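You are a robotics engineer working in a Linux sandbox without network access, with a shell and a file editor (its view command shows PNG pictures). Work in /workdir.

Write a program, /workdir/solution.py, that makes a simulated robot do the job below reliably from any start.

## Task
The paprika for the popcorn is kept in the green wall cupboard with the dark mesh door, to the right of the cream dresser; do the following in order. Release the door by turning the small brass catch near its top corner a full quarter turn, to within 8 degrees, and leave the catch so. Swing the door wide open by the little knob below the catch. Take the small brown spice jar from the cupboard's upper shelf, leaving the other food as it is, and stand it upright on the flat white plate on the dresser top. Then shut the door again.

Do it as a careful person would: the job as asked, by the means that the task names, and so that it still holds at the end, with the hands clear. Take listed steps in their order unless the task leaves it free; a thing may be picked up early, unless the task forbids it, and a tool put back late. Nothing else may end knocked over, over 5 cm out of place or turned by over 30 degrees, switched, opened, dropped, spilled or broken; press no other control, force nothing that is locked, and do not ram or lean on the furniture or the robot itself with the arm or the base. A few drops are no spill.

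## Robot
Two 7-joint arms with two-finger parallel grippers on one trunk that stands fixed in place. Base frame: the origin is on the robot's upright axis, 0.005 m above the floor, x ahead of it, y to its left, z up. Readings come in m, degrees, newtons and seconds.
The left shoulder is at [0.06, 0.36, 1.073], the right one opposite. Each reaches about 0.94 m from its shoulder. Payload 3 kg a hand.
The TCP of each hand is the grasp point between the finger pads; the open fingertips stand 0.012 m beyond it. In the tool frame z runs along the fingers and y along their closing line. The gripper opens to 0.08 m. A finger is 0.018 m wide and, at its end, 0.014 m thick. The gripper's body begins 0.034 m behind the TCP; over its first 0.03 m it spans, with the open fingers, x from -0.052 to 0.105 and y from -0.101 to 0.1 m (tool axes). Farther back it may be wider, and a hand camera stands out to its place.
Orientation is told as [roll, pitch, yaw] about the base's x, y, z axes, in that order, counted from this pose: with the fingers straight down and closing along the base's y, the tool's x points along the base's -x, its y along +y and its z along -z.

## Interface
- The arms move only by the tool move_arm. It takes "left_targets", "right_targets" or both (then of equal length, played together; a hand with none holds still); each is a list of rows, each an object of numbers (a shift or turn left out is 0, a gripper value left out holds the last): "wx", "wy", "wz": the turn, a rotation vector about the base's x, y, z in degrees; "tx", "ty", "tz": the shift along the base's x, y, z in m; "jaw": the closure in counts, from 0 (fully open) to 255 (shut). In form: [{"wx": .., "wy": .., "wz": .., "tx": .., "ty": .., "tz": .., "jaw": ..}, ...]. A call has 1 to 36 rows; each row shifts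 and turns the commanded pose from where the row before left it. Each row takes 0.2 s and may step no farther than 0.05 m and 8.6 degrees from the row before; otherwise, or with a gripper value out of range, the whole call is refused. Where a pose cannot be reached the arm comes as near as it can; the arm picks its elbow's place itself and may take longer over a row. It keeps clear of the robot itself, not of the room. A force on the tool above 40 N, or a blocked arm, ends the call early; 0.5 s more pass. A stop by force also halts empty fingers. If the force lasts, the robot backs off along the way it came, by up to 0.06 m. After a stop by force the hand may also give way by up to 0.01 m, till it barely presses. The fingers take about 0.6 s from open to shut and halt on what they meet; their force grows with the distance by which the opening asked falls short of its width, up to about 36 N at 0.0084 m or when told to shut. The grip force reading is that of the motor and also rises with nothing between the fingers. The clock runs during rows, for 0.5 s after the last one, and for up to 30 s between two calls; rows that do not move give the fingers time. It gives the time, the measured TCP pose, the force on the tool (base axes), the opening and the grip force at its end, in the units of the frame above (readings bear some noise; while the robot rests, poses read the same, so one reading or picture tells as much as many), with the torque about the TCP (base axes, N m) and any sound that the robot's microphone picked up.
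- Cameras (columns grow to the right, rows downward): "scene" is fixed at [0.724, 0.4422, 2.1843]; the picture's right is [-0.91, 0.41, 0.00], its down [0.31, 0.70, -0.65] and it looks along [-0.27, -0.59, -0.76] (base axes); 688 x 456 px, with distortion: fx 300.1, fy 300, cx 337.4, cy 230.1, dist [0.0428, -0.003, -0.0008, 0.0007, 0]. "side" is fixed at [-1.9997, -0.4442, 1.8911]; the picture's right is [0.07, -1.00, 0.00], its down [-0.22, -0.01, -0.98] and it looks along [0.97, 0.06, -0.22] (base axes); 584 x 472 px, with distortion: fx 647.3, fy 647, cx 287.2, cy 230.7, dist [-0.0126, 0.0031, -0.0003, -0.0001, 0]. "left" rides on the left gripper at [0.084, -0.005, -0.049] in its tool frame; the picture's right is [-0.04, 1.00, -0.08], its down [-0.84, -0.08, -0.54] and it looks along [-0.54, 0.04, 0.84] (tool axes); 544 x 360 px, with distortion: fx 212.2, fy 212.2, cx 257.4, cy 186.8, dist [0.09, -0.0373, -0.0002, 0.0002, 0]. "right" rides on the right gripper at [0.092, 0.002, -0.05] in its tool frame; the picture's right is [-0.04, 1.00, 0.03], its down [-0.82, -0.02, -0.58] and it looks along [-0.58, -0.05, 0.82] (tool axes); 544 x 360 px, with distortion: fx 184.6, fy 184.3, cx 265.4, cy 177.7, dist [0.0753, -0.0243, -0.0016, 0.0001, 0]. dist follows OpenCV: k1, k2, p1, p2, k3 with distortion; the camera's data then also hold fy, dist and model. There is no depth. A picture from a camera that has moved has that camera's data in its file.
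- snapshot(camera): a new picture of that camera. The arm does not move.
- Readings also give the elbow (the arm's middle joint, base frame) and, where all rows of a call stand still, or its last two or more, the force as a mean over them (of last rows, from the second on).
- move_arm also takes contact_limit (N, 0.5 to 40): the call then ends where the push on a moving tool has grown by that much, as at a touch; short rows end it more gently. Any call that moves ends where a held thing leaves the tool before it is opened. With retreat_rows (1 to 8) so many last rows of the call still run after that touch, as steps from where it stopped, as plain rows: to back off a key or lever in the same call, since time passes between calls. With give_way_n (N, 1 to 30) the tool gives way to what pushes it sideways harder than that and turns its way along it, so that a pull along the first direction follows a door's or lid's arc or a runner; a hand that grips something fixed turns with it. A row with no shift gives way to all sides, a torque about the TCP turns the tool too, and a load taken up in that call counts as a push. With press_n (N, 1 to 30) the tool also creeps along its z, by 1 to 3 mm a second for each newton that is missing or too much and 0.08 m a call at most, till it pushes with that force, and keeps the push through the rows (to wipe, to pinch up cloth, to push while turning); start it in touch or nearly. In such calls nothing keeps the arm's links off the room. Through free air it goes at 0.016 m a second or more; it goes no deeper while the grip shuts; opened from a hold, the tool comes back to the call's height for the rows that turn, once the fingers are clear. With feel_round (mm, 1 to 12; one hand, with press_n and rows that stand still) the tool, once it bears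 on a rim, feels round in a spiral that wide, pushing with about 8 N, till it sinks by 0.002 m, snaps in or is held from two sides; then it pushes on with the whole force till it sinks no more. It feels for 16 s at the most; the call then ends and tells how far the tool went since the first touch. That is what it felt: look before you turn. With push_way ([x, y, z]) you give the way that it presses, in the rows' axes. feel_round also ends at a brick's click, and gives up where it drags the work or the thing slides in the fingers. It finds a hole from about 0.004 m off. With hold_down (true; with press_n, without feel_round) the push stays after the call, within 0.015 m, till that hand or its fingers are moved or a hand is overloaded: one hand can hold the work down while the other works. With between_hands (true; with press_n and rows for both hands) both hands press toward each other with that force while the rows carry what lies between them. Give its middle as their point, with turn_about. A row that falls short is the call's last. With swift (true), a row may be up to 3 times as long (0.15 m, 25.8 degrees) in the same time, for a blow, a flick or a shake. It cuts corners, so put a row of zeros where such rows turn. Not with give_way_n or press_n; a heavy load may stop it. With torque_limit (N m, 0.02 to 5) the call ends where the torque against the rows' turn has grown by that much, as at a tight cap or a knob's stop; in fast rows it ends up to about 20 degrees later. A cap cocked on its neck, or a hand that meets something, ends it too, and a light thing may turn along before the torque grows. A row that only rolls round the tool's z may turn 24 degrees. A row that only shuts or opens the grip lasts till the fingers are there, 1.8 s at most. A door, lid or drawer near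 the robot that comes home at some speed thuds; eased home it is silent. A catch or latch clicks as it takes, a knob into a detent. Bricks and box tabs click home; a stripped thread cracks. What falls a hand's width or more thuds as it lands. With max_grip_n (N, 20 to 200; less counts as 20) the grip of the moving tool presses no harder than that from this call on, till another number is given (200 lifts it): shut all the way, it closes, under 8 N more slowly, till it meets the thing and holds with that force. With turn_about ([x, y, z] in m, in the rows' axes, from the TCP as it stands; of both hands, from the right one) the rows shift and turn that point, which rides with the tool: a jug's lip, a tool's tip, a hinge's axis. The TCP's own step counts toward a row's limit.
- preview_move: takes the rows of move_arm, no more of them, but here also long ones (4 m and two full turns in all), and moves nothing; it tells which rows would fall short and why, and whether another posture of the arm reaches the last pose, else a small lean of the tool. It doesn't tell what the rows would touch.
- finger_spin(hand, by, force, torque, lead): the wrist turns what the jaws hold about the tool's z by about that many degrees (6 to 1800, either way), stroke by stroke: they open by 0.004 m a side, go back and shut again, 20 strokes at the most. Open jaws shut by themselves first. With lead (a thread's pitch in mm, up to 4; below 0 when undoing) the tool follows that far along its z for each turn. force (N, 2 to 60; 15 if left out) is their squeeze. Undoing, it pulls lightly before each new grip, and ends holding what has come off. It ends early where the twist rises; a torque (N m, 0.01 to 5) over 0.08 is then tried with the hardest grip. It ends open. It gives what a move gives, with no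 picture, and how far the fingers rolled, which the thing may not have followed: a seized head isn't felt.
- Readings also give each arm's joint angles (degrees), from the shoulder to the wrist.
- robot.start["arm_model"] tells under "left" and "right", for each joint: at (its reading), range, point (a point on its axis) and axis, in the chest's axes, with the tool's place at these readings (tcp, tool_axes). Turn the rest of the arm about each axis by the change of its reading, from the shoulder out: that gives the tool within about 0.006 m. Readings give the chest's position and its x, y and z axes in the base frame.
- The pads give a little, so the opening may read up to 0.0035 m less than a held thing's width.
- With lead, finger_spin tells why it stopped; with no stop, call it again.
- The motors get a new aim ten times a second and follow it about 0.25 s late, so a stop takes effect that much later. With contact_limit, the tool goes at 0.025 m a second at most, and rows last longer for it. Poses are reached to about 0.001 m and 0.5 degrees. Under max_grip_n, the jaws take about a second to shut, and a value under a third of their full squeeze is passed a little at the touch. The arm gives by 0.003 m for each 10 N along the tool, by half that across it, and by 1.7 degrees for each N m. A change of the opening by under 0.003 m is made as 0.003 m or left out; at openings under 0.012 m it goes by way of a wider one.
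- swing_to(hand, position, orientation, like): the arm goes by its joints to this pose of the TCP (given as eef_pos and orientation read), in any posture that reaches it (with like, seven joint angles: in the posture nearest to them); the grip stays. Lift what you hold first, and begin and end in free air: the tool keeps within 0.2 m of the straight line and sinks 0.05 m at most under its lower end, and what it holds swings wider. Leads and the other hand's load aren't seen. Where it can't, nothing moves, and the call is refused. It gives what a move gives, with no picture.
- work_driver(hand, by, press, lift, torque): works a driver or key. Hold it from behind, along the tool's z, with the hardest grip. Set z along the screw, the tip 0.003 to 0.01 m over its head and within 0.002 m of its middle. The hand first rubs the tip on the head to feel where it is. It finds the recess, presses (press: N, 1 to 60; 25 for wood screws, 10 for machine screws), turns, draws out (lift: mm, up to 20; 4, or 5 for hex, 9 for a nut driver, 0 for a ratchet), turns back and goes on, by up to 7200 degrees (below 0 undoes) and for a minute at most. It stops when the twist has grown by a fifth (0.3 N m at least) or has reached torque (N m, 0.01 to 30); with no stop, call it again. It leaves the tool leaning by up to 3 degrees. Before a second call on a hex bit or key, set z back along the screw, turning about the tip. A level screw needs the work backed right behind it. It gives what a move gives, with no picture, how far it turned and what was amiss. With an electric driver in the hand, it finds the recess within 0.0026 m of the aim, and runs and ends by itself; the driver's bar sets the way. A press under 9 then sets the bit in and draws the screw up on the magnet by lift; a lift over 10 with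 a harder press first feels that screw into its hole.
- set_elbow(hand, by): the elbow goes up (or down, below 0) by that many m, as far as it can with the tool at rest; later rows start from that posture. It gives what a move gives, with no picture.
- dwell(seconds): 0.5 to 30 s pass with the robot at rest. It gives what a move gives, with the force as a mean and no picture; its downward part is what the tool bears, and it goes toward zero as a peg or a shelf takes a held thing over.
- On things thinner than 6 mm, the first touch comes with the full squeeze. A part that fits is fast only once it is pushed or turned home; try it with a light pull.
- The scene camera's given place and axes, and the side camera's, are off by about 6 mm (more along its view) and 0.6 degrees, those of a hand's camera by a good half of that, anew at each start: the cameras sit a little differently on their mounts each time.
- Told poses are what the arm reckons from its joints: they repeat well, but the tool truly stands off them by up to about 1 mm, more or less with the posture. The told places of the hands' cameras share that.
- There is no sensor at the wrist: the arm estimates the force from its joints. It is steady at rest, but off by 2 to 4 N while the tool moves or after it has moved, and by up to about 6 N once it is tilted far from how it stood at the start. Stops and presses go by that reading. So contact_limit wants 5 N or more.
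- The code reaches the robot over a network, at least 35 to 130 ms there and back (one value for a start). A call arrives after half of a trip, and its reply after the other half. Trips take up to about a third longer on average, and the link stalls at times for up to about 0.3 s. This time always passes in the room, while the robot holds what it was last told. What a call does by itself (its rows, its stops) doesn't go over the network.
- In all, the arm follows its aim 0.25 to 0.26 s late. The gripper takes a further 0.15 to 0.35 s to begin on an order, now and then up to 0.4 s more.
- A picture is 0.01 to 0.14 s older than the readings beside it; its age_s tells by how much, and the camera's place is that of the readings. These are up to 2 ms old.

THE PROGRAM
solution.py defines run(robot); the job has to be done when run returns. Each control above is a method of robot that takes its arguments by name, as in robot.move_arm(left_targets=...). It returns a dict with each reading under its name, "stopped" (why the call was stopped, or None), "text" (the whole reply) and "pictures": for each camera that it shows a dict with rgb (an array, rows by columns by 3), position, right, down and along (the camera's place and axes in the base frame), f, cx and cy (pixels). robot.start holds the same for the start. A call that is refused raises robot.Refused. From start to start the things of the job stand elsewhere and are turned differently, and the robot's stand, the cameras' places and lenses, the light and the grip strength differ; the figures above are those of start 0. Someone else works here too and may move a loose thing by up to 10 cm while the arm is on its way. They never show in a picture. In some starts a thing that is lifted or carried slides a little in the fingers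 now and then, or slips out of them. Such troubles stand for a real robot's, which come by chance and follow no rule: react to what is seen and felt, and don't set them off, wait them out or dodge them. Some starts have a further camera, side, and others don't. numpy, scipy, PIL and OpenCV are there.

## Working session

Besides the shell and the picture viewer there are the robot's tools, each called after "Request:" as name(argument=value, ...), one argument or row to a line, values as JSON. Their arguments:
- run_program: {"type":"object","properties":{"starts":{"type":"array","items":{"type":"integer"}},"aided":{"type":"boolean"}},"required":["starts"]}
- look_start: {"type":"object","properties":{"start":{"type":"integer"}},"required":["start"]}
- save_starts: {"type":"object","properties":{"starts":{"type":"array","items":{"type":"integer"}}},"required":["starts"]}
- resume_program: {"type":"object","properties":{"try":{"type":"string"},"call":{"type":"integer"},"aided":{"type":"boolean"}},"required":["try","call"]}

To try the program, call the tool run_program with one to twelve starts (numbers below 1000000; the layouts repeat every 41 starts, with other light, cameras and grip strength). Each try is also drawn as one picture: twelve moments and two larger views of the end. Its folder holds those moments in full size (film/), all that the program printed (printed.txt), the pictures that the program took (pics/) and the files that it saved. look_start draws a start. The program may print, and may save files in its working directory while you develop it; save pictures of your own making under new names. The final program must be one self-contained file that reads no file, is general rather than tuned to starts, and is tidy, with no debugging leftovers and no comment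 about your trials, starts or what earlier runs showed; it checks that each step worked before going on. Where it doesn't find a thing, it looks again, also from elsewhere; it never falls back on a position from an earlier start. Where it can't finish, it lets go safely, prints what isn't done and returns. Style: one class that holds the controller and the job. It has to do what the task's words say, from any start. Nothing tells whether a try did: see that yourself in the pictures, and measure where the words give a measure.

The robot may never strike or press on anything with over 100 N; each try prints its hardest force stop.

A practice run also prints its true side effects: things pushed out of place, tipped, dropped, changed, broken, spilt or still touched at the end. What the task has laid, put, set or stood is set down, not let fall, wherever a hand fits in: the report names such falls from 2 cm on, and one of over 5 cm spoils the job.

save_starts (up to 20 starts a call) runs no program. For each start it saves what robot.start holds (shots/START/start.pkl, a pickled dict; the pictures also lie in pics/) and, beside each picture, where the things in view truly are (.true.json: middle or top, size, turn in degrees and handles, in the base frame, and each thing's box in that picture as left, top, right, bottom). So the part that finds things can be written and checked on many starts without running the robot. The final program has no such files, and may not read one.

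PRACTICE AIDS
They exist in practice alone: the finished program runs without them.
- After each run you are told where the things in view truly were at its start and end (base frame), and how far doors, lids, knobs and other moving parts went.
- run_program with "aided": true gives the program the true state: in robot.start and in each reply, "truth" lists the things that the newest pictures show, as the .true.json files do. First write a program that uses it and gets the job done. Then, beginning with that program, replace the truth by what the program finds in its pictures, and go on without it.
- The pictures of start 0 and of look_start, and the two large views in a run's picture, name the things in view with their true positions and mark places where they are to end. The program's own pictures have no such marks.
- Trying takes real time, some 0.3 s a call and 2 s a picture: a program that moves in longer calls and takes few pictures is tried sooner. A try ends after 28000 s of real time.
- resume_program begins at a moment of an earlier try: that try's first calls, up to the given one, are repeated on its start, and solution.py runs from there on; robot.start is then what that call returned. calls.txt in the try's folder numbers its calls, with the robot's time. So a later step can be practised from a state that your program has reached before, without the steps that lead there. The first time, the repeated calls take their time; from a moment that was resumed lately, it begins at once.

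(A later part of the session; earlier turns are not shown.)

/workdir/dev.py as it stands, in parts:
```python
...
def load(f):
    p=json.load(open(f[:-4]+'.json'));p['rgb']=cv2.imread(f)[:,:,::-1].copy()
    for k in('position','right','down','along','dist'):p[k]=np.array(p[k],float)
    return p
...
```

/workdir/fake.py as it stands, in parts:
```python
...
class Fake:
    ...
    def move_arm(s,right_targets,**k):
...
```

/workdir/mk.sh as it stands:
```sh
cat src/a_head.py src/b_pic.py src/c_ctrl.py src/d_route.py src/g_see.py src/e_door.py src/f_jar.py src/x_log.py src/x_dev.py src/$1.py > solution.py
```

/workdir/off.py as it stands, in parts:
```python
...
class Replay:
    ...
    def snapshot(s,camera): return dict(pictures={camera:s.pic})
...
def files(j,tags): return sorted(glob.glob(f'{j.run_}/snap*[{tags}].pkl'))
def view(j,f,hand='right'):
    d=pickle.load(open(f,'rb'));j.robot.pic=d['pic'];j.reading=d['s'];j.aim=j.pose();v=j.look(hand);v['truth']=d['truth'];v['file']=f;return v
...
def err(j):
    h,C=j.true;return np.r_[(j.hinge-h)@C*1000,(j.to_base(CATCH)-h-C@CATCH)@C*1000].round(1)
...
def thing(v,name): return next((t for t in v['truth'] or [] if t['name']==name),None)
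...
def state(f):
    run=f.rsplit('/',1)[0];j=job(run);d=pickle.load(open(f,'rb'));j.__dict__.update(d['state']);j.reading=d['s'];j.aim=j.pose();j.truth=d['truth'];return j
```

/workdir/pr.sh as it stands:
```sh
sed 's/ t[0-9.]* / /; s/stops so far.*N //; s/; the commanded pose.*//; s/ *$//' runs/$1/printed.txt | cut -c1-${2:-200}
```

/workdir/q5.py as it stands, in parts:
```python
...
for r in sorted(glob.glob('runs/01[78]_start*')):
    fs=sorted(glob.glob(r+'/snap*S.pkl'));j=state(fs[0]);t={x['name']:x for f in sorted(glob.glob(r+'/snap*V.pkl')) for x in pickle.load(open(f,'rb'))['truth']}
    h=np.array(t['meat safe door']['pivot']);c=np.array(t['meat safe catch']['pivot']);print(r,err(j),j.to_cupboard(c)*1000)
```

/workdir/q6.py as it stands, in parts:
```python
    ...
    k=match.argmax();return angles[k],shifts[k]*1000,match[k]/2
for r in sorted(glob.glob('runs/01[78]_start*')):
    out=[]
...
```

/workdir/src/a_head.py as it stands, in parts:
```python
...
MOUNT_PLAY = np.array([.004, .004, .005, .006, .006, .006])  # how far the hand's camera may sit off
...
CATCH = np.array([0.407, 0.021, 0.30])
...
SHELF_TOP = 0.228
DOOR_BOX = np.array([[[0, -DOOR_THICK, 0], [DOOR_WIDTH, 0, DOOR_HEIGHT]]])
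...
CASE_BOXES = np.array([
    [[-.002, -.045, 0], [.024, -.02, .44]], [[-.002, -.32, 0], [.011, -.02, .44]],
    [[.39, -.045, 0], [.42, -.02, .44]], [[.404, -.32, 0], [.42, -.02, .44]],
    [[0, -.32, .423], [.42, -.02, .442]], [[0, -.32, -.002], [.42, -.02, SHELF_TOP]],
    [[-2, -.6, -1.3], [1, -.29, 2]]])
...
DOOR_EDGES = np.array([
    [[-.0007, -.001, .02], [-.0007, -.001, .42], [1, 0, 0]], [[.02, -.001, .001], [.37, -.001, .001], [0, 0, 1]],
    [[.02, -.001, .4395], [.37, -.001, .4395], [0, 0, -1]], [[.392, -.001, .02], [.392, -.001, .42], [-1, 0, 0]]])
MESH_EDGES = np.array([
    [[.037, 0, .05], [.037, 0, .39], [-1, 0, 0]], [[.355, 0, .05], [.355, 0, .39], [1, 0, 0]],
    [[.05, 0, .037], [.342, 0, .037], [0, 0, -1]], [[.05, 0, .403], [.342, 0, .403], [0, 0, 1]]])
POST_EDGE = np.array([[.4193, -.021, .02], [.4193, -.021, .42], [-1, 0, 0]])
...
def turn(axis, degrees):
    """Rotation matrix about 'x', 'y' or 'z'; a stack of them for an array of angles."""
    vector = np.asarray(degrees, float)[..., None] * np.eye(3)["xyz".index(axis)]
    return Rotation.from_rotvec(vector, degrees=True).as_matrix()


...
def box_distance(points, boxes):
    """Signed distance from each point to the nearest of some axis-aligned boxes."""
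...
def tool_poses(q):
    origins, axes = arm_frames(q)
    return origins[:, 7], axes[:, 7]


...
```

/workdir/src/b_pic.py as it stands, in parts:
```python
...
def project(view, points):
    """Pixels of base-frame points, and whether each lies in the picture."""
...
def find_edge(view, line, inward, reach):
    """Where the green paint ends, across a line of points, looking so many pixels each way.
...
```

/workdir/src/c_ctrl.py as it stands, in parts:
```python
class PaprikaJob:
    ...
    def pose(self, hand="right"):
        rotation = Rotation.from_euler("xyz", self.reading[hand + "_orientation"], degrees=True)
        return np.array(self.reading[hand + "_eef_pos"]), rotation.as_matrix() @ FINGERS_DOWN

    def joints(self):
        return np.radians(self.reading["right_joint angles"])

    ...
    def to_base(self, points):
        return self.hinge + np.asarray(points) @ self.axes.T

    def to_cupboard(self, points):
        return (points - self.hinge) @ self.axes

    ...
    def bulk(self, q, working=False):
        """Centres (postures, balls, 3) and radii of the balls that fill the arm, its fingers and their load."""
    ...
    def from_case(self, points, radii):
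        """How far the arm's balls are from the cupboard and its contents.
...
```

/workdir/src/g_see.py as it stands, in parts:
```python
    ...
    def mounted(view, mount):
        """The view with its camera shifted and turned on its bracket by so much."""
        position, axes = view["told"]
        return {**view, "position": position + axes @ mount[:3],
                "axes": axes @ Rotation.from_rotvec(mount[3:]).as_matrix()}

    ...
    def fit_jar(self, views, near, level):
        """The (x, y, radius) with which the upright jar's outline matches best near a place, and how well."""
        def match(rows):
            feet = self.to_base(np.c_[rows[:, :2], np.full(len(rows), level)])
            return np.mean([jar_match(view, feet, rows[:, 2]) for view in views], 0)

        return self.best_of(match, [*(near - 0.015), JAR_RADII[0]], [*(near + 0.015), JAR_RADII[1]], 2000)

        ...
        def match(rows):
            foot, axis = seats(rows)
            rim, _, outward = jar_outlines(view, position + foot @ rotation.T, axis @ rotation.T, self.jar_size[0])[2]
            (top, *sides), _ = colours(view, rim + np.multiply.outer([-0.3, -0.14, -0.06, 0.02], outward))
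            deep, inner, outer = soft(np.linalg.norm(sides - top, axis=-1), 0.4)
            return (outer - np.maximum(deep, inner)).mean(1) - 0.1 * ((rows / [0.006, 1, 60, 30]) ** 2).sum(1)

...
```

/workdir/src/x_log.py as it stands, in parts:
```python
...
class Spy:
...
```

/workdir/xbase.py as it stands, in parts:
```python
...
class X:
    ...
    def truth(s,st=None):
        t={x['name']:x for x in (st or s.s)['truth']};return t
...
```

View /workdir/v/a.png

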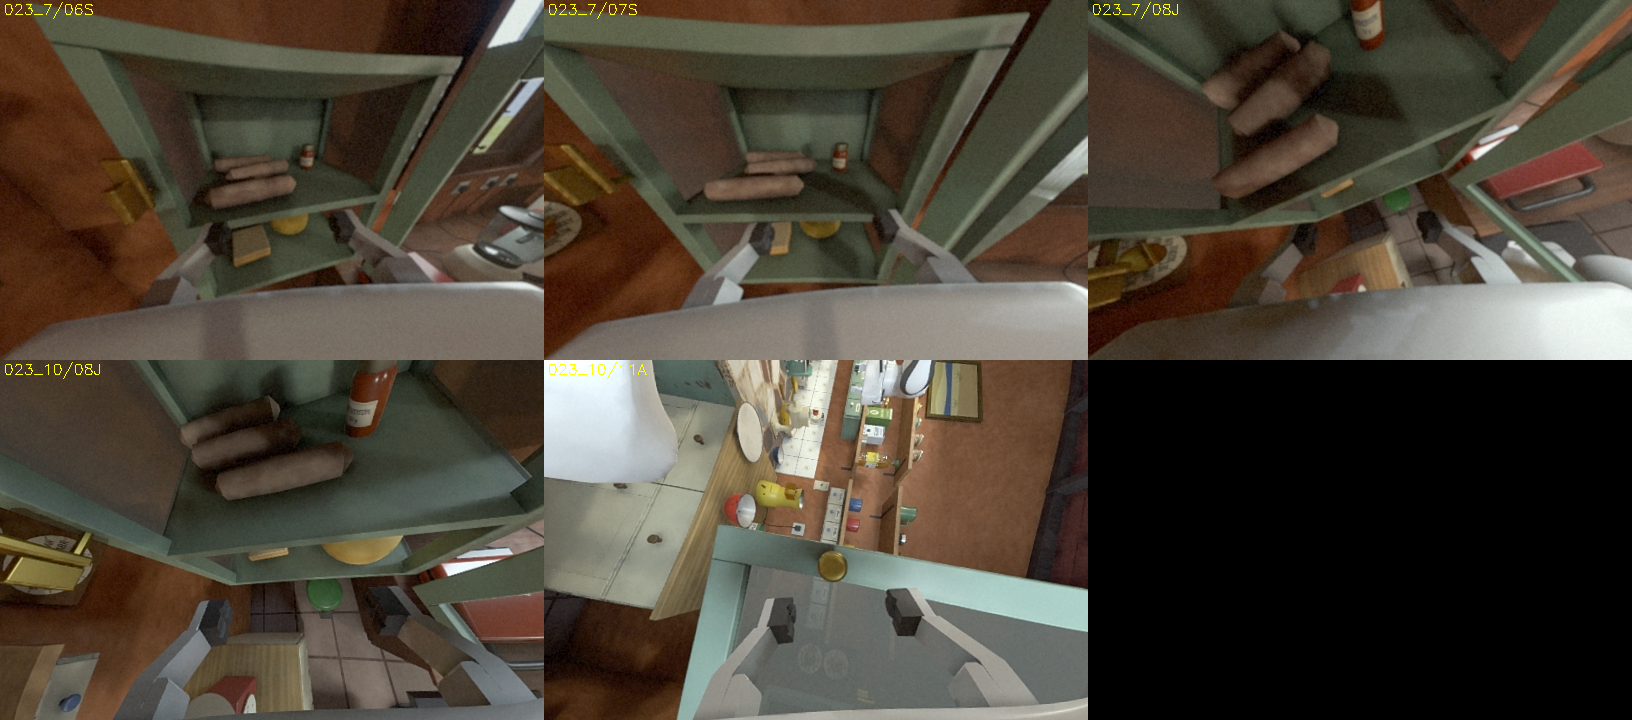

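```bash
cd /workdir && cat > nr.py <<'E'
from off import *
np.set_printoptions(precision=3,suppress=True,linewidth=200)
run='runs/'+sys.argv[1];j=state(sorted(glob.glob(run+'/snap*J.pkl'))[0]);print(err(j));L=pickle.load(open(run+'/log.pkl','rb'))
T={int(m[1]):float(m[2]) for l in open(run+'/printed.txt') if (m:=re.match(r'\s+(\d+) \S+ \[.*?\] t([\d.]+)',l))}
fit=j.hinge,j.axes
for n in map(int,sys.argv[2:]):
    r=next(x[2] for x in L if x[2]['time_s']==T[n]);j.reading=r;q=j.joints();print(n,'tcp err',(tool_poses(q)[0][0]-j.pose()[0])*1000,'T',r['right_wrist_torque'],'F',np.array(r['right_wrist_force'])@j.axes)
    for nm,(j.hinge,j.axes) in(('fit',fit),('true',j.true)):
        P,rad=j.bulk(q);P=j.to_cupboard(P[0]);d=box_distance(P,CASE_BOXES)-rad;f=j.from_case(P[None],rad)[0];dd=box_distance(P@turn('z',j.door),DOOR_BOX)-rad
        fr=np.r_[j.ball_frame,[8]*60];B=np.vstack([j.balls,np.zeros((60,4))])
        print('  ',nm,*[f'{t} {x.min()*1000:.1f} f{fr[x.argmin()]} {B[x.argmin(),:3]} at {P[x.argmin()]};' for t,x in(('case',d),('all',f),('door',dd))])
E
python nr.py 023_start10 84 85 86; python nr.py 023_start60 82 83 85 86; sh pr.sh 023_start60 200 | sed 's/ T\[[^]]*\]//' | grep -E '^  (7[89]|8[0-9]) ' | cut -c1-120; grep -E 'true jar' runs/018_start10/printed.txt | cut -c1-40
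```

```text
[0.2 1.7 0.4 0.2 0.8 0.4]
84 tcp err [ 0.38  -0.363 -0.259] T [0.06, 0.18, -0.19] F [ 2.86   3.322 -0.7  ]
   fit case 7.4 f7 [ 0.09  -0.008 -0.065] at [ 0.13  -0.128  0.397]; all 11.6 f7 [-0.041 -0.011 -0.055] at [ 0.147 -0.072  0.279]; door 28.1 f1 [ 0.    -0.15   0.002] at [-0.05   0.429 -0.064];
   true case 7.0 f7 [ 0.09  -0.008 -0.065] at [ 0.13  -0.126  0.397]; all 12.5 f8 [0. 0. 0.] at [ 0.185 -0.14   0.288]; door 29.1 f1 [ 0.    -0.15   0.002] at [-0.049  0.431 -0.064];
85 tcp err [-0.369  0.302 -0.185] T [-0.16, 0.12, -0.46] F [ 4.519 -1.477 -3.6  ]
   fit case 7.3 f7 [ 0.     0.093 -0.094] at [ 0.034 -0.061  0.328]; all 8.0 f7 [-0.041 -0.011 -0.055] at [ 0.14  -0.078  0.277]; door 28.2 f1 [ 0.    -0.15   0.002] at [-0.049  0.424 -0.066];
   true case 6.0 f7 [ 0.     0.093 -0.094] at [ 0.034 -0.06   0.329]; all 9.8 f8 [0. 0. 0.] at [ 0.175 -0.148  0.283]; door 29.1 f1 [ 0.    -0.15   0.002] at [-0.048  0.426 -0.066];
86 tcp err [-0.678  0.027  0.166] T [-0.08, 0.02, 0.03] F [2.501 0.081 0.2  ]
   fit case 5.7 f7 [ 0.09  -0.008 -0.065] at [ 0.132 -0.131  0.398]; all 11.5 f7 [ 0.09  -0.008 -0.065] at [ 0.132 -0.131  0.398]; door 26.3 f1 [ 0.    -0.15   0.002] at [-0.05   0.426 -0.064];
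   true case 5.3 f7 [ 0.09  -0.008 -0.065] at [ 0.132 -0.13   0.399]; all 10.6 f7 [ 0.09  -0.008 -0.065] at [ 0.132 -0.13   0.399]; door 27.3 f1 [ 0.    -0.15   0.002] at [-0.049  0.427 -0.063];
[ 1.4  1.8  0.6  1.5 -0.7  0.6]
82 tcp err [ 0.818  0.183 -0.4  ] T [-0.14, -0.15, -0.07] F [-0.267 -1.506  2.   ]
   fit case 12.1 f7 [ 0.09  -0.008 -0.065] at [ 0.075 -0.061  0.392]; all 17.6 f7 [-0.041 -0.011 -0.071] at [ 0.14  -0.073  0.279]; door 13.9 f1 [ 0.   -0.18  0.  ] at [-0.06   0.443 -0.032];
   true case 11.5 f7 [ 0.09  -0.008 -0.065] at [ 0.076 -0.06   0.393]; all 16.8 f7 [-0.041 -0.011 -0.071] at [ 0.141 -0.072  0.279]; door 16.8 f1 [ 0.   -0.18  0.  ] at [-0.056  0.445 -0.031];
83 tcp err [ 0.705 -0.405 -0.223] T [-0.28, 0.16, -0.1] F [-0.681 -1.211 -1.   ]
   fit case 3.6 f4 [0.    0.083 0.   ] at [0.229 0.034 0.232]; all 3.6 f4 [0.    0.083 0.   ] at [0.229 0.034 0.232]; door 3.4 f1 [ 0.   -0.18  0.  ] at [-0.062  0.432 -0.031];
   true case 4.1 f4 [0.    0.083 0.   ] at [0.231 0.035 0.233]; all 4.1 f4 [0.    0.083 0.   ] at [0.231 0.035 0.233]; door 6.2 f1 [ 0.   -0.18  0.  ] at [-0.058  0.434 -0.03 ];
85 tcp err [ 0.302 -0.257 -0.429] T [-0.27, 0.2, -0.17] F [-0.471 -1.808 -2.1  ]
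   fit case 3.3 f4 [0.    0.083 0.   ] at [0.229 0.034 0.234]; all -36.1 f8 [0. 0. 0.] at [ 0.037 -0.102  0.266]; door 2.2 f1 [ 0.   -0.18  0.  ] at [-0.063  0.431 -0.03 ];
   true case 3.7 f4 [0.    0.083 0.   ] at [0.23  0.034 0.234]; all -30.3 f8 [0. 0. 0.] at [ 0.038 -0.101  0.267]; door 5.0 f1 [ 0.   -0.18  0.  ] at [-0.059  0.433 -0.029];
86 tcp err [-0.012  0.151  0.066] T [-0.1, -0.06, -0.23] F [-1.557 -2.725  0.1  ]
   fit case 11.6 f7 [ 0.09  -0.008 -0.065] at [ 0.078 -0.056  0.392]; all -1.8 f8 [0. 0. 0.] at [ 0.068 -0.119  0.299]; door 12.8 f1 [ 0.   -0.18  0.  ] at [-0.06   0.442 -0.032];
   true case 11.0 f7 [ 0.09  -0.008 -0.065] at [ 0.079 -0.055  0.393]; all 1.3 f8 [0. 0. 0.] at [ 0.068 -0.118  0.299]; door 15.6 f1 [ 0.   -0.18  0.  ] at [-0.056  0.444 -0.031];
  78 set_e [0.0075016142860506695] p[0.3283,-0.8908,1.4958] q[1,54,-112,60,7,84,-102] F[-0.4,-1.8,-0.1] g0.08 [90.0, 104
  79 move_ [2,10] p[0.3233,-0.9199,1.4974] q[-5,54,-109,56,5,82,-105] F[-0.5,-1.2,1.0] g0.08 [90.0, 104.0]
  80 set_e [-0.0062119213451907705] p[0.3227,-0.9205,1.4974] q[-6,56,-111,56,8,82,-106] F[-1.1,-1.8,0.4] g0.08 [90.0, 10
  81 move_ [1,10] p[0.3176,-0.9246,1.4959] q[-7,56,-110,56,6,83,-108] F[-1,-1.5,-0.1] g0.08 [90.0, 104.0]
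  82 set_e [0.005744250573386896] p[0.3174,-0.9246,1.4961] q[-6,56,-109,56,5,83,-107] F[-0.3,-1.5,2.0] g0.08 [90.0, 104.
  83 move_ [2,10] p[0.3079,-0.9444,1.4845] q[-11,55,-106,52,5,84,-109] F[-0.7,-1.2,-1.0] g0.08 [90.0, 104.0] the right u
  84 move_ [3,200] p[0.3072,-0.9439,1.4846] q[-10,55,-106,53,5,83,-108] F[-0.3,-2.7,3.6] g0.0406 [90.0, 104.0]
  85 move_ [1,12] p[0.3075,-0.9447,1.4862] q[-11,55,-106,52,5,84,-109] F[-0.5,-1.8,-2.1] g0.0406 [90.0, 104.1] the right
  86 move_ [2,10] p[0.3152,-0.9161,1.4957] q[-7,56,-109,54,2,86,-108] F[-1.6,-2.7,0.1] g0.0406 [90.0, 104.1] the right u
  87 move_ [1,10] p[0.3126,-0.9019,1.4973] q[-4,56,-110,57,1,86,-107] F[-2.1,-2.3,-0.7] g0.0406 [90.0, 104.1]
  88 move_ [5,10] p[0.3418,-0.8544,1.5099] q[4,57,-114,60,0,88,-103] F[0.4,-3.6,-0.4] g0.0406 [90.0, 104.1]
  89 set_e [-0.0067260726997819785] p[0.3418,-0.8546,1.5097] q[2,59,-117,60,4,88,-104] F[-0.7,-2.5,-1.6] g0.0406 [90.0, 
true jar [ 0.1148 -0.1887  0.269 ] [0.07
true jar [ 0.1148 -0.1887  0.269 ] [0.07
true jar [ 0.1148 -0.1887  0.269 ] [0.07
true jar [ 0.1148 -0.1887  0.269 ] [0.07
true jar [ 0.1148 -0.1887  0.269 ] [0.07
true jar [ 0.1148 -0.1887  0.269 ] [0.07
```

```bash
cd /workdir && sed -n 82,88p runs/023_start10/calls.txt; python - <<'E'
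import pickle
L=pickle.load(open('runs/023_start10/log.pkl','rb'))
for n,k,r in L:
    if r['right_eef_pos']==[0.3328,-0.9451,1.4818] or r['right_eef_pos']==[0.3354,-0.9431,1.4829]: print([{a:round(b,4) for a,b in x.items()} for x in k['right_targets']])
E
cat > src/x_t9.py <<'E'
def run(robot):
    L=pickle.load(open('/workdir/runs/023_start10/log.pkl','rb'))
    row=next(k for n,k,r in L if r['right_eef_pos']==[0.3328,-0.9451,1.4818])['right_targets'][0];sp=Spy(robot)
    for i in range(14):
        r=sp.move_arm(right_targets=[{a:b/5 for a,b in row.items()},{'tx':0},{'tx':0},{'tx':0}])
        if np.linalg.norm(r['right_wrist_force'])>18: break
    sp.snapshot(camera='right');sp.snapshot(camera='scene');print(sp.truth['spice jar']);print(' '*2500)
E
sh mk.sh x_t9
```

```text
82 209.5 s set_elbow
83 210.8 s move_arm
84 211.7 s set_elbow
85 213.4 s move_arm
86 215.0 s move_arm
87 216.8 s move_arm
88 218.7 s move_arm
[{'tx': -0.0061, 'ty': -0.0024, 'tz': 0.0005, 'wx': -0.0004, 'wy': 2.8667, 'wz': -1.1844}, {'tx': -0.0061, 'ty': -0.0024, 'tz': 0.0005, 'wx': -0.0004, 'wy': 2.8667, 'wz': -1.1844}]
[{'tx': 0.0046, 'ty': 0.0029, 'tz': 0.0001, 'wx': 0.2673, 'wy': -3.3896, 'wz': 1.5797}, {'tx': 0.0046, 'ty': 0.0029, 'tz': 0.0001, 'wx': 0.2673, 'wy': -3.3896, 'wz': 1.5797}]
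```

Request:
resume_program(
  try="023_start10",
  call=84,
  aided=true,
)

```text
start 10: the program ran to its end; ended at 231 s after 16 calls; force stops 0; side effects: none; picture: runs/024_start10/film.png
truly, at the start (base frame, m): meat safe catch middle [0.608, -0.809, 1.495], turned to -0.0 degrees (shut 0.0, open 90.0); meat safe door middle [0.411, -0.815, 1.415], turned to 0.0 degrees (shut 0.0, open 105.0); spice jar middle [0.317, -0.988, 1.464], turned 125.0 degrees; enamel plate middle [0.663, 0.107, 0.865], turned -4.0 degrees; cheese wheel middle [0.308, -0.917, 1.249], turned 156.0 degrees; grater crank middle [0.746, 0.442, 0.943], turned to 0.0 degrees (shut 0.0, open 360.0); dry salami middle [0.443, -0.918, 1.445], turned 176.0 degrees
truly, at the end (base frame, m): meat safe catch middle [0.623, -0.811, 1.51], turned to 90.0 degrees (shut 0.0, open 90.0); meat safe door middle [0.191, -0.597, 1.415], turned to 104.3 degrees (shut 0.0, open 105.0); spice jar middle [0.259, -1.025, 1.464], turned 127.0 degrees; enamel plate middle [0.663, 0.107, 0.865], turned -4.0 degrees; dry salami middle [0.443, -0.918, 1.445], turned 176.0 degrees; dry salami middle [0.489, -0.993, 1.445], turned 176.0 degrees; dry salami middle [0.513, -1.059, 1.445], turned -174.0 degrees; cheese wheel middle [0.308, -0.917, 1.249], turned 156.0 degrees; ham sandwich middle [0.516, -0.94, 1.228]; grater crank middle [0.746, 0.442, 0.943], turned to 0.0 degrees (shut 0.0, open 360.0); left shutter middle [-0.082, -0.929, 1.645], turned to 166.0 degrees (shut 0.0, open 170.0)
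truly, parts that move: meat safe catch turns from 0 (shut) to 90 (open) degrees: -0 at the start, -0 to 90 on the way, 90 at the end; meat safe door turns from 0 (shut) to 105 (open) degrees: 0 at the start, 0 to 104.3 on the way, 104.3 at the end; grater crank turns from 0 (shut) to 360 (open) degrees: 0 at the start, 0 to 0 on the way, 0 at the end; tea ball drawer slides from 0 (shut) to 122 (open) mm: 0 at the start, 0 to 0 on the way, 0 at the end; napkin ring drawer slides from 0 (shut) to 122 (open) mm: 0 at the start, 0 to 0 on the way, 0 at the end; calendar weekday dial turns from 0 (shut) to 270 (open) degrees: 177.4 at the start, 177.4 to 177.4 on the way, 177.4 at the end; calendar month dial turns from 0 (shut) to 308 (open) degrees: 150.8 at the start, 150.8 to 150.8 on the way, 150.8 at the end; dial scale pan slides from 0 (shut) to 30 (open) mm: 0 at the start, 0 to 0 on the way, 0 at the end
```

```bash
cd /workdir && sh mk.sh x_t6; sh pr.sh 024_start10 150 | cut -c1-140; cat > q10.py <<'E'
from off import *
np.set_printoptions(precision=3,suppress=True,linewidth=200)
j=state('runs/023_start10/snap08J.pkl');j.hinge,j.axes=j.true;L=pickle.load(open('runs/024_start10/log.pkl','rb'))
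F0,T0=[np.array(L[1][2]['right_wrist_'+k]) for k in('force','torque')]
for _,_,r in L[-5:]:
    j.reading=r;p,R=j.pose();F,T=r['right_wrist_force']-F0,r['right_wrist_torque']-T0;c=np.cross(F,T)/(F@F)
    P,rad=j.bulk(j.joints());d=box_distance(j.to_cupboard(P[0]),CASE_BOXES[:1])-rad
    print('Fc',F@j.axes,'Ft',F@R,'pt tool',c@R,'cup',j.to_cupboard(p+c),'post',d.min().round(4),j.balls[d.argmin()])
z=np.linspace(.28,.38,6)
for x,y in((.024,-.045),(.024,-.02)): print(((j.to_base(np.c_[z*0+x,z*0+y,z])-p)@R).ravel())
E
python q10.py; ls runs/024_start10/pics | tail -4
```

```text
  1 move_ [4] p[0.3418,-0.9406,1.4814] q[0,67,-129,84,77,68,-182] F[4.4,1.5,-1.8] T[-0.04,0,-0.24] g0.08 [90.0, 104.3]
  2 move_ [4] p[0.3407,-0.9409,1.4821] q[-1,67,-129,83,76,68,-182] F[5.5,1.1,-1.2] T[-0.05,0.09,-0.56] g0.08 [90.0, 104.3]
  3 move_ [4] p[0.3394,-0.9412,1.4818] q[-1,67,-129,83,76,68,-182] F[3.9,0.7,-1.5] T[-0.18,0.08,-0.33] g0.08 [90.0, 104.3]
  4 move_ [4] p[0.3386,-0.9417,1.4819] q[-1,68,-129,83,76,68,-182] F[4.7,0.2,-3.1] T[-0.17,0.07,-0.42] g0.08 [90.0, 104.3]
  5 move_ [4] p[0.3375,-0.9425,1.4819] q[-1,68,-129,83,75,68,-182] F[6.2,-0.2,-4.1] T[-0.13,0.15,-0.48] g0.08 [90.0, 104.3]
  6 move_ [4] p[0.3361,-0.9432,1.4818] q[-2,68,-129,83,75,68,-182] F[6.7,-0.1,-5.6] T[-0.3,-0.01,-0.41] g0.08 [90.0, 104.3]
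  7 move_ [4] p[0.3352,-0.9438,1.4816] q[-2,68,-129,83,75,68,-183] F[6.7,-1.3,-4.2] T[-0.08,-0.07,-0.4] g0.08 [90.0, 104.3]
  8 move_ [4] p[0.3342,-0.9446,1.4818] q[-2,68,-129,82,74,68,-182] F[7.3,-1.2,-3.2] T[-0.12,0.07,-0.53] g0.08 [90.0, 104.3]
  9 move_ [4] p[0.3333,-0.9449,1.4819] q[-2,68,-129,82,74,68,-183] F[8.4,-1.3,-4.1] T[-0.18,-0.03,-0.67] g0.08 [90.0, 104.3]
  10 move_ [4] p[0.3321,-0.9454,1.4819] q[-2,68,-129,82,73,68,-183] F[8.5,-2.2,-2.4] T[0.05,0.2,-0.66] g0.08 [90.0, 104.3]
  11 move_ [4] p[0.3312,-0.9461,1.4817] q[-2,68,-129,82,73,68,-183] F[7.8,-2.2,-3.6] T[-0.09,0.02,-0.69] g0.08 [90.0, 104.3]
  12 move_ [4] p[0.3302,-0.9467,1.4815] q[-3,68,-129,82,73,68,-183] F[8.6,-2,-1.8] T[0.18,0.15,-0.72] g0.08 [90.0, 104.3]
  13 move_ [4] p[0.3291,-0.9468,1.4817] q[-3,68,-129,82,72,68,-183] F[8.9,-0.2,-2.2] T[0.05,0.16,-0.73] g0.08 [90.0, 104.3]
  14 move_ [4] p[0.3279,-0.9474,1.4818] q[-3,68,-129,82,72,68,-184] F[7.6,0,-3.2] T[-0.09,0.12,-0.54] g0.08 [90.0, 104.3]
{'name': 'spice jar', 'centre': [0.259, -1.025, 1.464], 'size': [0.044, 0.044, 0.082], 'yaw': 127.0, 'tilt': 0, 'foot_top_z': [1.423, 1.505]

Fc [ 3.231 -3.074 -1.2  ] Ft [ 0.33  -3.265  3.25 ] pt tool [ 0.022 -0.022 -0.024] cup [ 0.148 -0.135  0.318] post 0.0062 [ 0.     0.093 -0.094  0.012]
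Fc [ 2.533 -3.125 -2.4  ] Ft [-0.669 -2.559  3.865] pt tool [-0.021 -0.01  -0.01 ] cup [ 0.137 -0.127  0.273] post 0.0062 [ 0.     0.093 -0.094  0.012]
Fc [ 3.316 -2.867 -0.6  ] Ft [ 0.754 -3.398  2.732] pt tool [ 0.03  -0.026 -0.04 ] cup [ 0.151 -0.126  0.332] post 0.0064 [ 0.     0.093 -0.094  0.012]
Fc [ 3.485 -1.05  -1.   ] Ft [-0.424 -3.52   1.296] pt tool [ 0.006 -0.017 -0.044] cup [ 0.142 -0.111  0.313] post 0.0062 [ 0.     0.093 -0.094  0.012]
Fc [ 2.174 -0.945 -2.   ] Ft [-1.318 -2.232  1.704] pt tool [-0.    -0.003 -0.005] cup [ 0.127 -0.143  0.289] post 0.006 [ 0.     0.093 -0.094  0.012]
[-0.054  0.103 -0.082 -0.037  0.103 -0.092 -0.019  0.103 -0.101 -0.001  0.103 -0.111  0.016  0.104 -0.121  0.034  0.104 -0.13 ]
[-0.066  0.104 -0.104 -0.049  0.104 -0.114 -0.031  0.104 -0.123 -0.013  0.104 -0.133  0.004  0.104 -0.142  0.022  0.105 -0.152]
127_right.json
127_right.png
128_scene.json
128_scene.png
```

```bash
cd /workdir && export OMP_NUM_THREADS=1 OPENBLAS_NUM_THREADS=1; cat > q11.py <<'E'
from off import *
np.set_printoptions(precision=1,suppress=True,linewidth=200)
for r in sorted(glob.glob('runs/01[78]_start*')+glob.glob('runs/023*')):
    S=sorted(glob.glob(r+'/snap*S.pkl'))[:2];j=state(S[0]);vs=[view(j,f) for f in S];t=thing(vs[0],'spice jar');tr=np.r_[j.to_cupboard(np.array(t['centre']))[:2],t['size'][0]/2]
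    out=[(j.fit_jar(vs,tr[:2],SHELF_TOP))]
    for f in sorted(glob.glob(r+'/snap*J.pkl'))[:2]: out.append(j.fit_jar([view(j,f)],tr[:2],SHELF_TOP))
    print(r[5:].replace('start',''),err(j),f"{(t['foot_top_z'][0]-j.hinge[2])*1000:.1f} {t['size'][2]/tr[2]:.2f}",*[f'{(a-tr)*1000} {b:.2f}' for a,b in out])
E
python q11.py
```

```text
017_42 [ 1.   0.7 -0.3  1.   1.1 -0.3] 228.3 3.73 [0.4 1.9 0. ] 0.77 [0.1 2.5 0.3] 0.82 [0.2 1.1 0.3] 0.76
017_5 [ 0.3 -1.1  0.1  0.3 -1.   0.1] 227.9 3.69 [-0.1 -1.3 -0.3] 0.75 [ 0.9  2.1 -0.5] 0.80 [ 0.9  0.2 -0.5] 0.77
017_8 [ 0.3  1.1  0.5  0.4 -1.   0.5] 227.5 3.72 [ 0.1  0.3 -0.2] 0.76 [1.1 1.4 0. ] 0.77 [ 0.8 -0.8 -0.3] 0.73
018_10 [ 0.4  0.6 -0.   0.4  0.1 -0. ] 228.0 3.73 [-0.3  2.   0.1] 0.79 [-0.8  1.8 -0.1] 0.87 [-1.5 -0.5 -0.2] 0.87
018_11 [ 1.9 -2.2 -0.1  1.8 -1.4 -0.1] 228.1 3.73 [ 0.  -1.  -0.1] 0.80 [ 1.6 -0.4 -0.3] 0.83 [ 0.7 -0.8 -0.5] 0.77
018_12 [ 0.7  0.5 -0.4  0.7  1.3 -0.4] 227.4 3.69 [-0.3  2.8 -0.2] 0.78 [0.9 2.3 0.1] 0.80 [ 1.6  0.7 -0.2] 0.74
018_14 [ 0.5  1.  -0.2  0.6 -0.6 -0.2] 228.2 3.68 [-1.1  1.8 -0. ] 0.76 [0.1 0.9 0. ] 0.79 [-0.2  0.2 -0.2] 0.72
018_15 [ 0.1  2.7 -0.3  0.2 -0.5 -0.3] 228.3 3.75 [-2.7 -0.8 -0.4] 0.81 [-0.2  0.5 -0.2] 0.83 [-1.2 -0.7 -0. ] 0.81
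018_16 [ 0.4 -1.9 -0.5  0.4 -1.8 -0.5] 228.5 3.68 [-0.4 -2.4 -0.1] 0.79 [0.7 0.9 0. ] 0.81 [ 0.  -0.8 -0. ] 0.77
018_17 [ 0.5  3.3 -0.2  0.7  0.3 -0.2] 228.2 3.76 [0.4 1.1 0.2] 0.75 [-1.   1.4  0.7] 0.80 [-0.8  0.8  0.4] 0.80
018_18 [ 0.2  1.7 -0.3  0.3 -0.5 -0.3] 228.3 3.69 [-1.8 -0.7 -0.1] 0.82 [-1.5 -0.6  0. ] 0.86 [-0.6  0.6  0.3] 0.72
023_10 [0.2 1.7 0.4 0.2 0.8 0.4] 227.6 3.73 [-0.9  1.9 -0.2] 0.79 [-2.3 -0.2 -0.1] 0.70
023_17 [ 0.5  3.8 -0.1  0.6  1.1 -0.1] 228.1 3.76 [0.3 0.5 0.1] 0.75 [-1.2  2.1  0.8] 0.80 [-0.5  1.9  0.6] 0.78
023_18 [ 0.1  1.1 -0.4  0.1 -0.4 -0.4] 228.4 3.69 [-1.6 -1.4 -0.2] 0.82 [-1.  2.  0.] 0.65 [-0.7  0.9  0.2] 0.74
023_6 [ 0.8  0.8 -0.7  0.9 -0.2 -0.7] 228.7 3.75 [-2.1 -1.8 -0. ] 0.71 [-0.8 -1.9  0. ] 0.70 [-1.   0.8  0.3] 0.67
023_60 [ 1.4  1.8  0.6  1.5 -0.7  0.6] 227.4 3.70 [-0.2 -2.4 -0.7] 0.71 [ 1.6  4.8 -0.1] 0.74 [2.4 0.5 0.2] 0.68
023_7 [-0.7  1.7  0.2 -0.6  0.1  0.2] 227.8 3.75 [-1.7  4.3  0.8] 0.75 [ 2.2  8.  -0.5] 0.42 [ 1.8  8.8 -1. ] 0.47
```

```bash
cd /workdir && export OMP_NUM_THREADS=1 OPENBLAS_NUM_THREADS=1; cat > q12.py <<'E'
from off import *
np.set_printoptions(precision=1,suppress=True,linewidth=200)
def fitx(self,views,sig,mesh,far=1):
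    def cam(view,x):
        v=self.mounted(view,x[4:10]);return {**v,'f':v['f']*(1+x[11]),'fy':v['fy']*(1+x[11]),'cx':v['cx']+x[12],'cy':v['cy']+x[13]}
    def misses(x):
        shifted=[cam(v,x) for v in views]
        return np.concatenate([(((project(shifted[k], x[:3] + line @ turn("z", x[3]).T)[0] - pixels) * normals).sum(1)+x[10])*weight*(far if k==0 else 1) for k, line, pixels, normals, weight in edges])
    def residuals(x):
        miss = misses(x)
        return np.r_[miss / (1 + (miss / (0.15 * 3)) ** 2) ** 0.4, x[4:10] / MOUNT_PLAY,x[10:]/sig]
    fit = np.r_[self.hinge, np.degrees(np.arctan2(self.axes[1, 0], self.axes[0, 0])), self.mount,0,0,0,0];edges=[]
    for k, view in enumerate(self.mounted(view, self.mount) for view in views):
        eye = self.to_cupboard(view["position"])
        post_shows = np.cross(DOOR_EDGES[3, 0] - eye, POST_EDGE[0] - eye)[2] > 0
        for start, end, inward in (*DOOR_EDGES[:3], POST_EDGE if post_shows else DOOR_EDGES[3],*(MESH_EDGES if mesh else [])):
            if (eye - start) @ inward > 0:
                line = np.linspace(start, end, 40)
                edges.append((k, line, *find_edge(view, self.to_base(line), self.axes @ inward, 3)))
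    o=optimize.least_squares(residuals, fit, x_scale="jac", max_nfev=30);x=o.x;h,C=self.true
    return np.r_[((x[:3]-h)@C)[1]*1000,((x[:3]+turn('z',x[3])@CATCH-h-C@CATCH)@C)[1]*1000,x[10],x[11]*1000,x[12:],o.cost]
e=1e-7;V={'plain':([e]*4,0),'bias':([.5,e,e,e],0),'f':([e,.005,e,e],0),'bf':([.5,.005,e,e],0),'all':([.5,.005,1.5,1.5],0)};out={k:[] for k in V}
for r in sorted(glob.glob('runs/01[78]_start*')+glob.glob('runs/023*')):
    j=state(sorted(glob.glob(r+'/snap*S.pkl'))[0]);vs=[view(j,f) for f in files(j,'VCA')[:5]]
    for k,a in V.items(): out[k].append(fitx(j,vs,*a))
for k,a in out.items(): a=np.array(a);print(k,a[:,0],'mean',a.mean(0),'sd',a.std(0))
E
python q12.py
```

```text
plain [ 0.6 -1.   1.1  0.6 -2.2  0.5  0.9  2.7 -1.9  3.3  1.7  1.6  3.8  1.2  0.9  1.8  1.7] mean [ 1.  -0.2 -0.   0.  -0.   0.   9.6] sd [1.6 0.8 0.  0.  0.  0.  1.8]
bias [ 1.6 -0.9 -0.9  0.2 -0.4  0.5  0.8  2.7 -2.1  2.3  1.7  0.7  2.4  1.4  0.7  1.7  1.6] mean [ 0.8 -0.2 -0.   0.  -0.   0.   9.1] sd [1.3 1.  0.1 0.  0.  0.  1.7]
f [ 1.1 -0.8  0.6  0.2 -1.4  0.5  0.8  2.7 -2.   2.3  1.6  0.8  2.6  1.3  0.7  1.6  1.6] mean [ 0.8 -0.2  0.   0.5 -0.   0.   9.3] sd [1.3 0.8 0.  1.5 0.  0.  1.8]
bf [ 1.6 -0.9 -0.9  0.3 -0.3  0.6  0.8  2.7 -2.1  2.3  1.7  0.7  2.4  1.4  0.7  1.6  1.6] mean [ 0.8 -0.2 -0.   0.4 -0.   0.   9.1] sd [1.3 1.  0.2 1.  0.  0.  1.7]
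all [ 1.6 -0.4 -0.4  0.5 -0.4  0.5  0.8  2.1 -1.   2.6  1.9  1.   2.8  1.5  0.8  1.4  1.5] mean [ 1.  -0.   0.   0.4 -0.1  0.2  8.8] sd [1.1 0.9 0.1 0.9 0.1 0.3 1.6]
```

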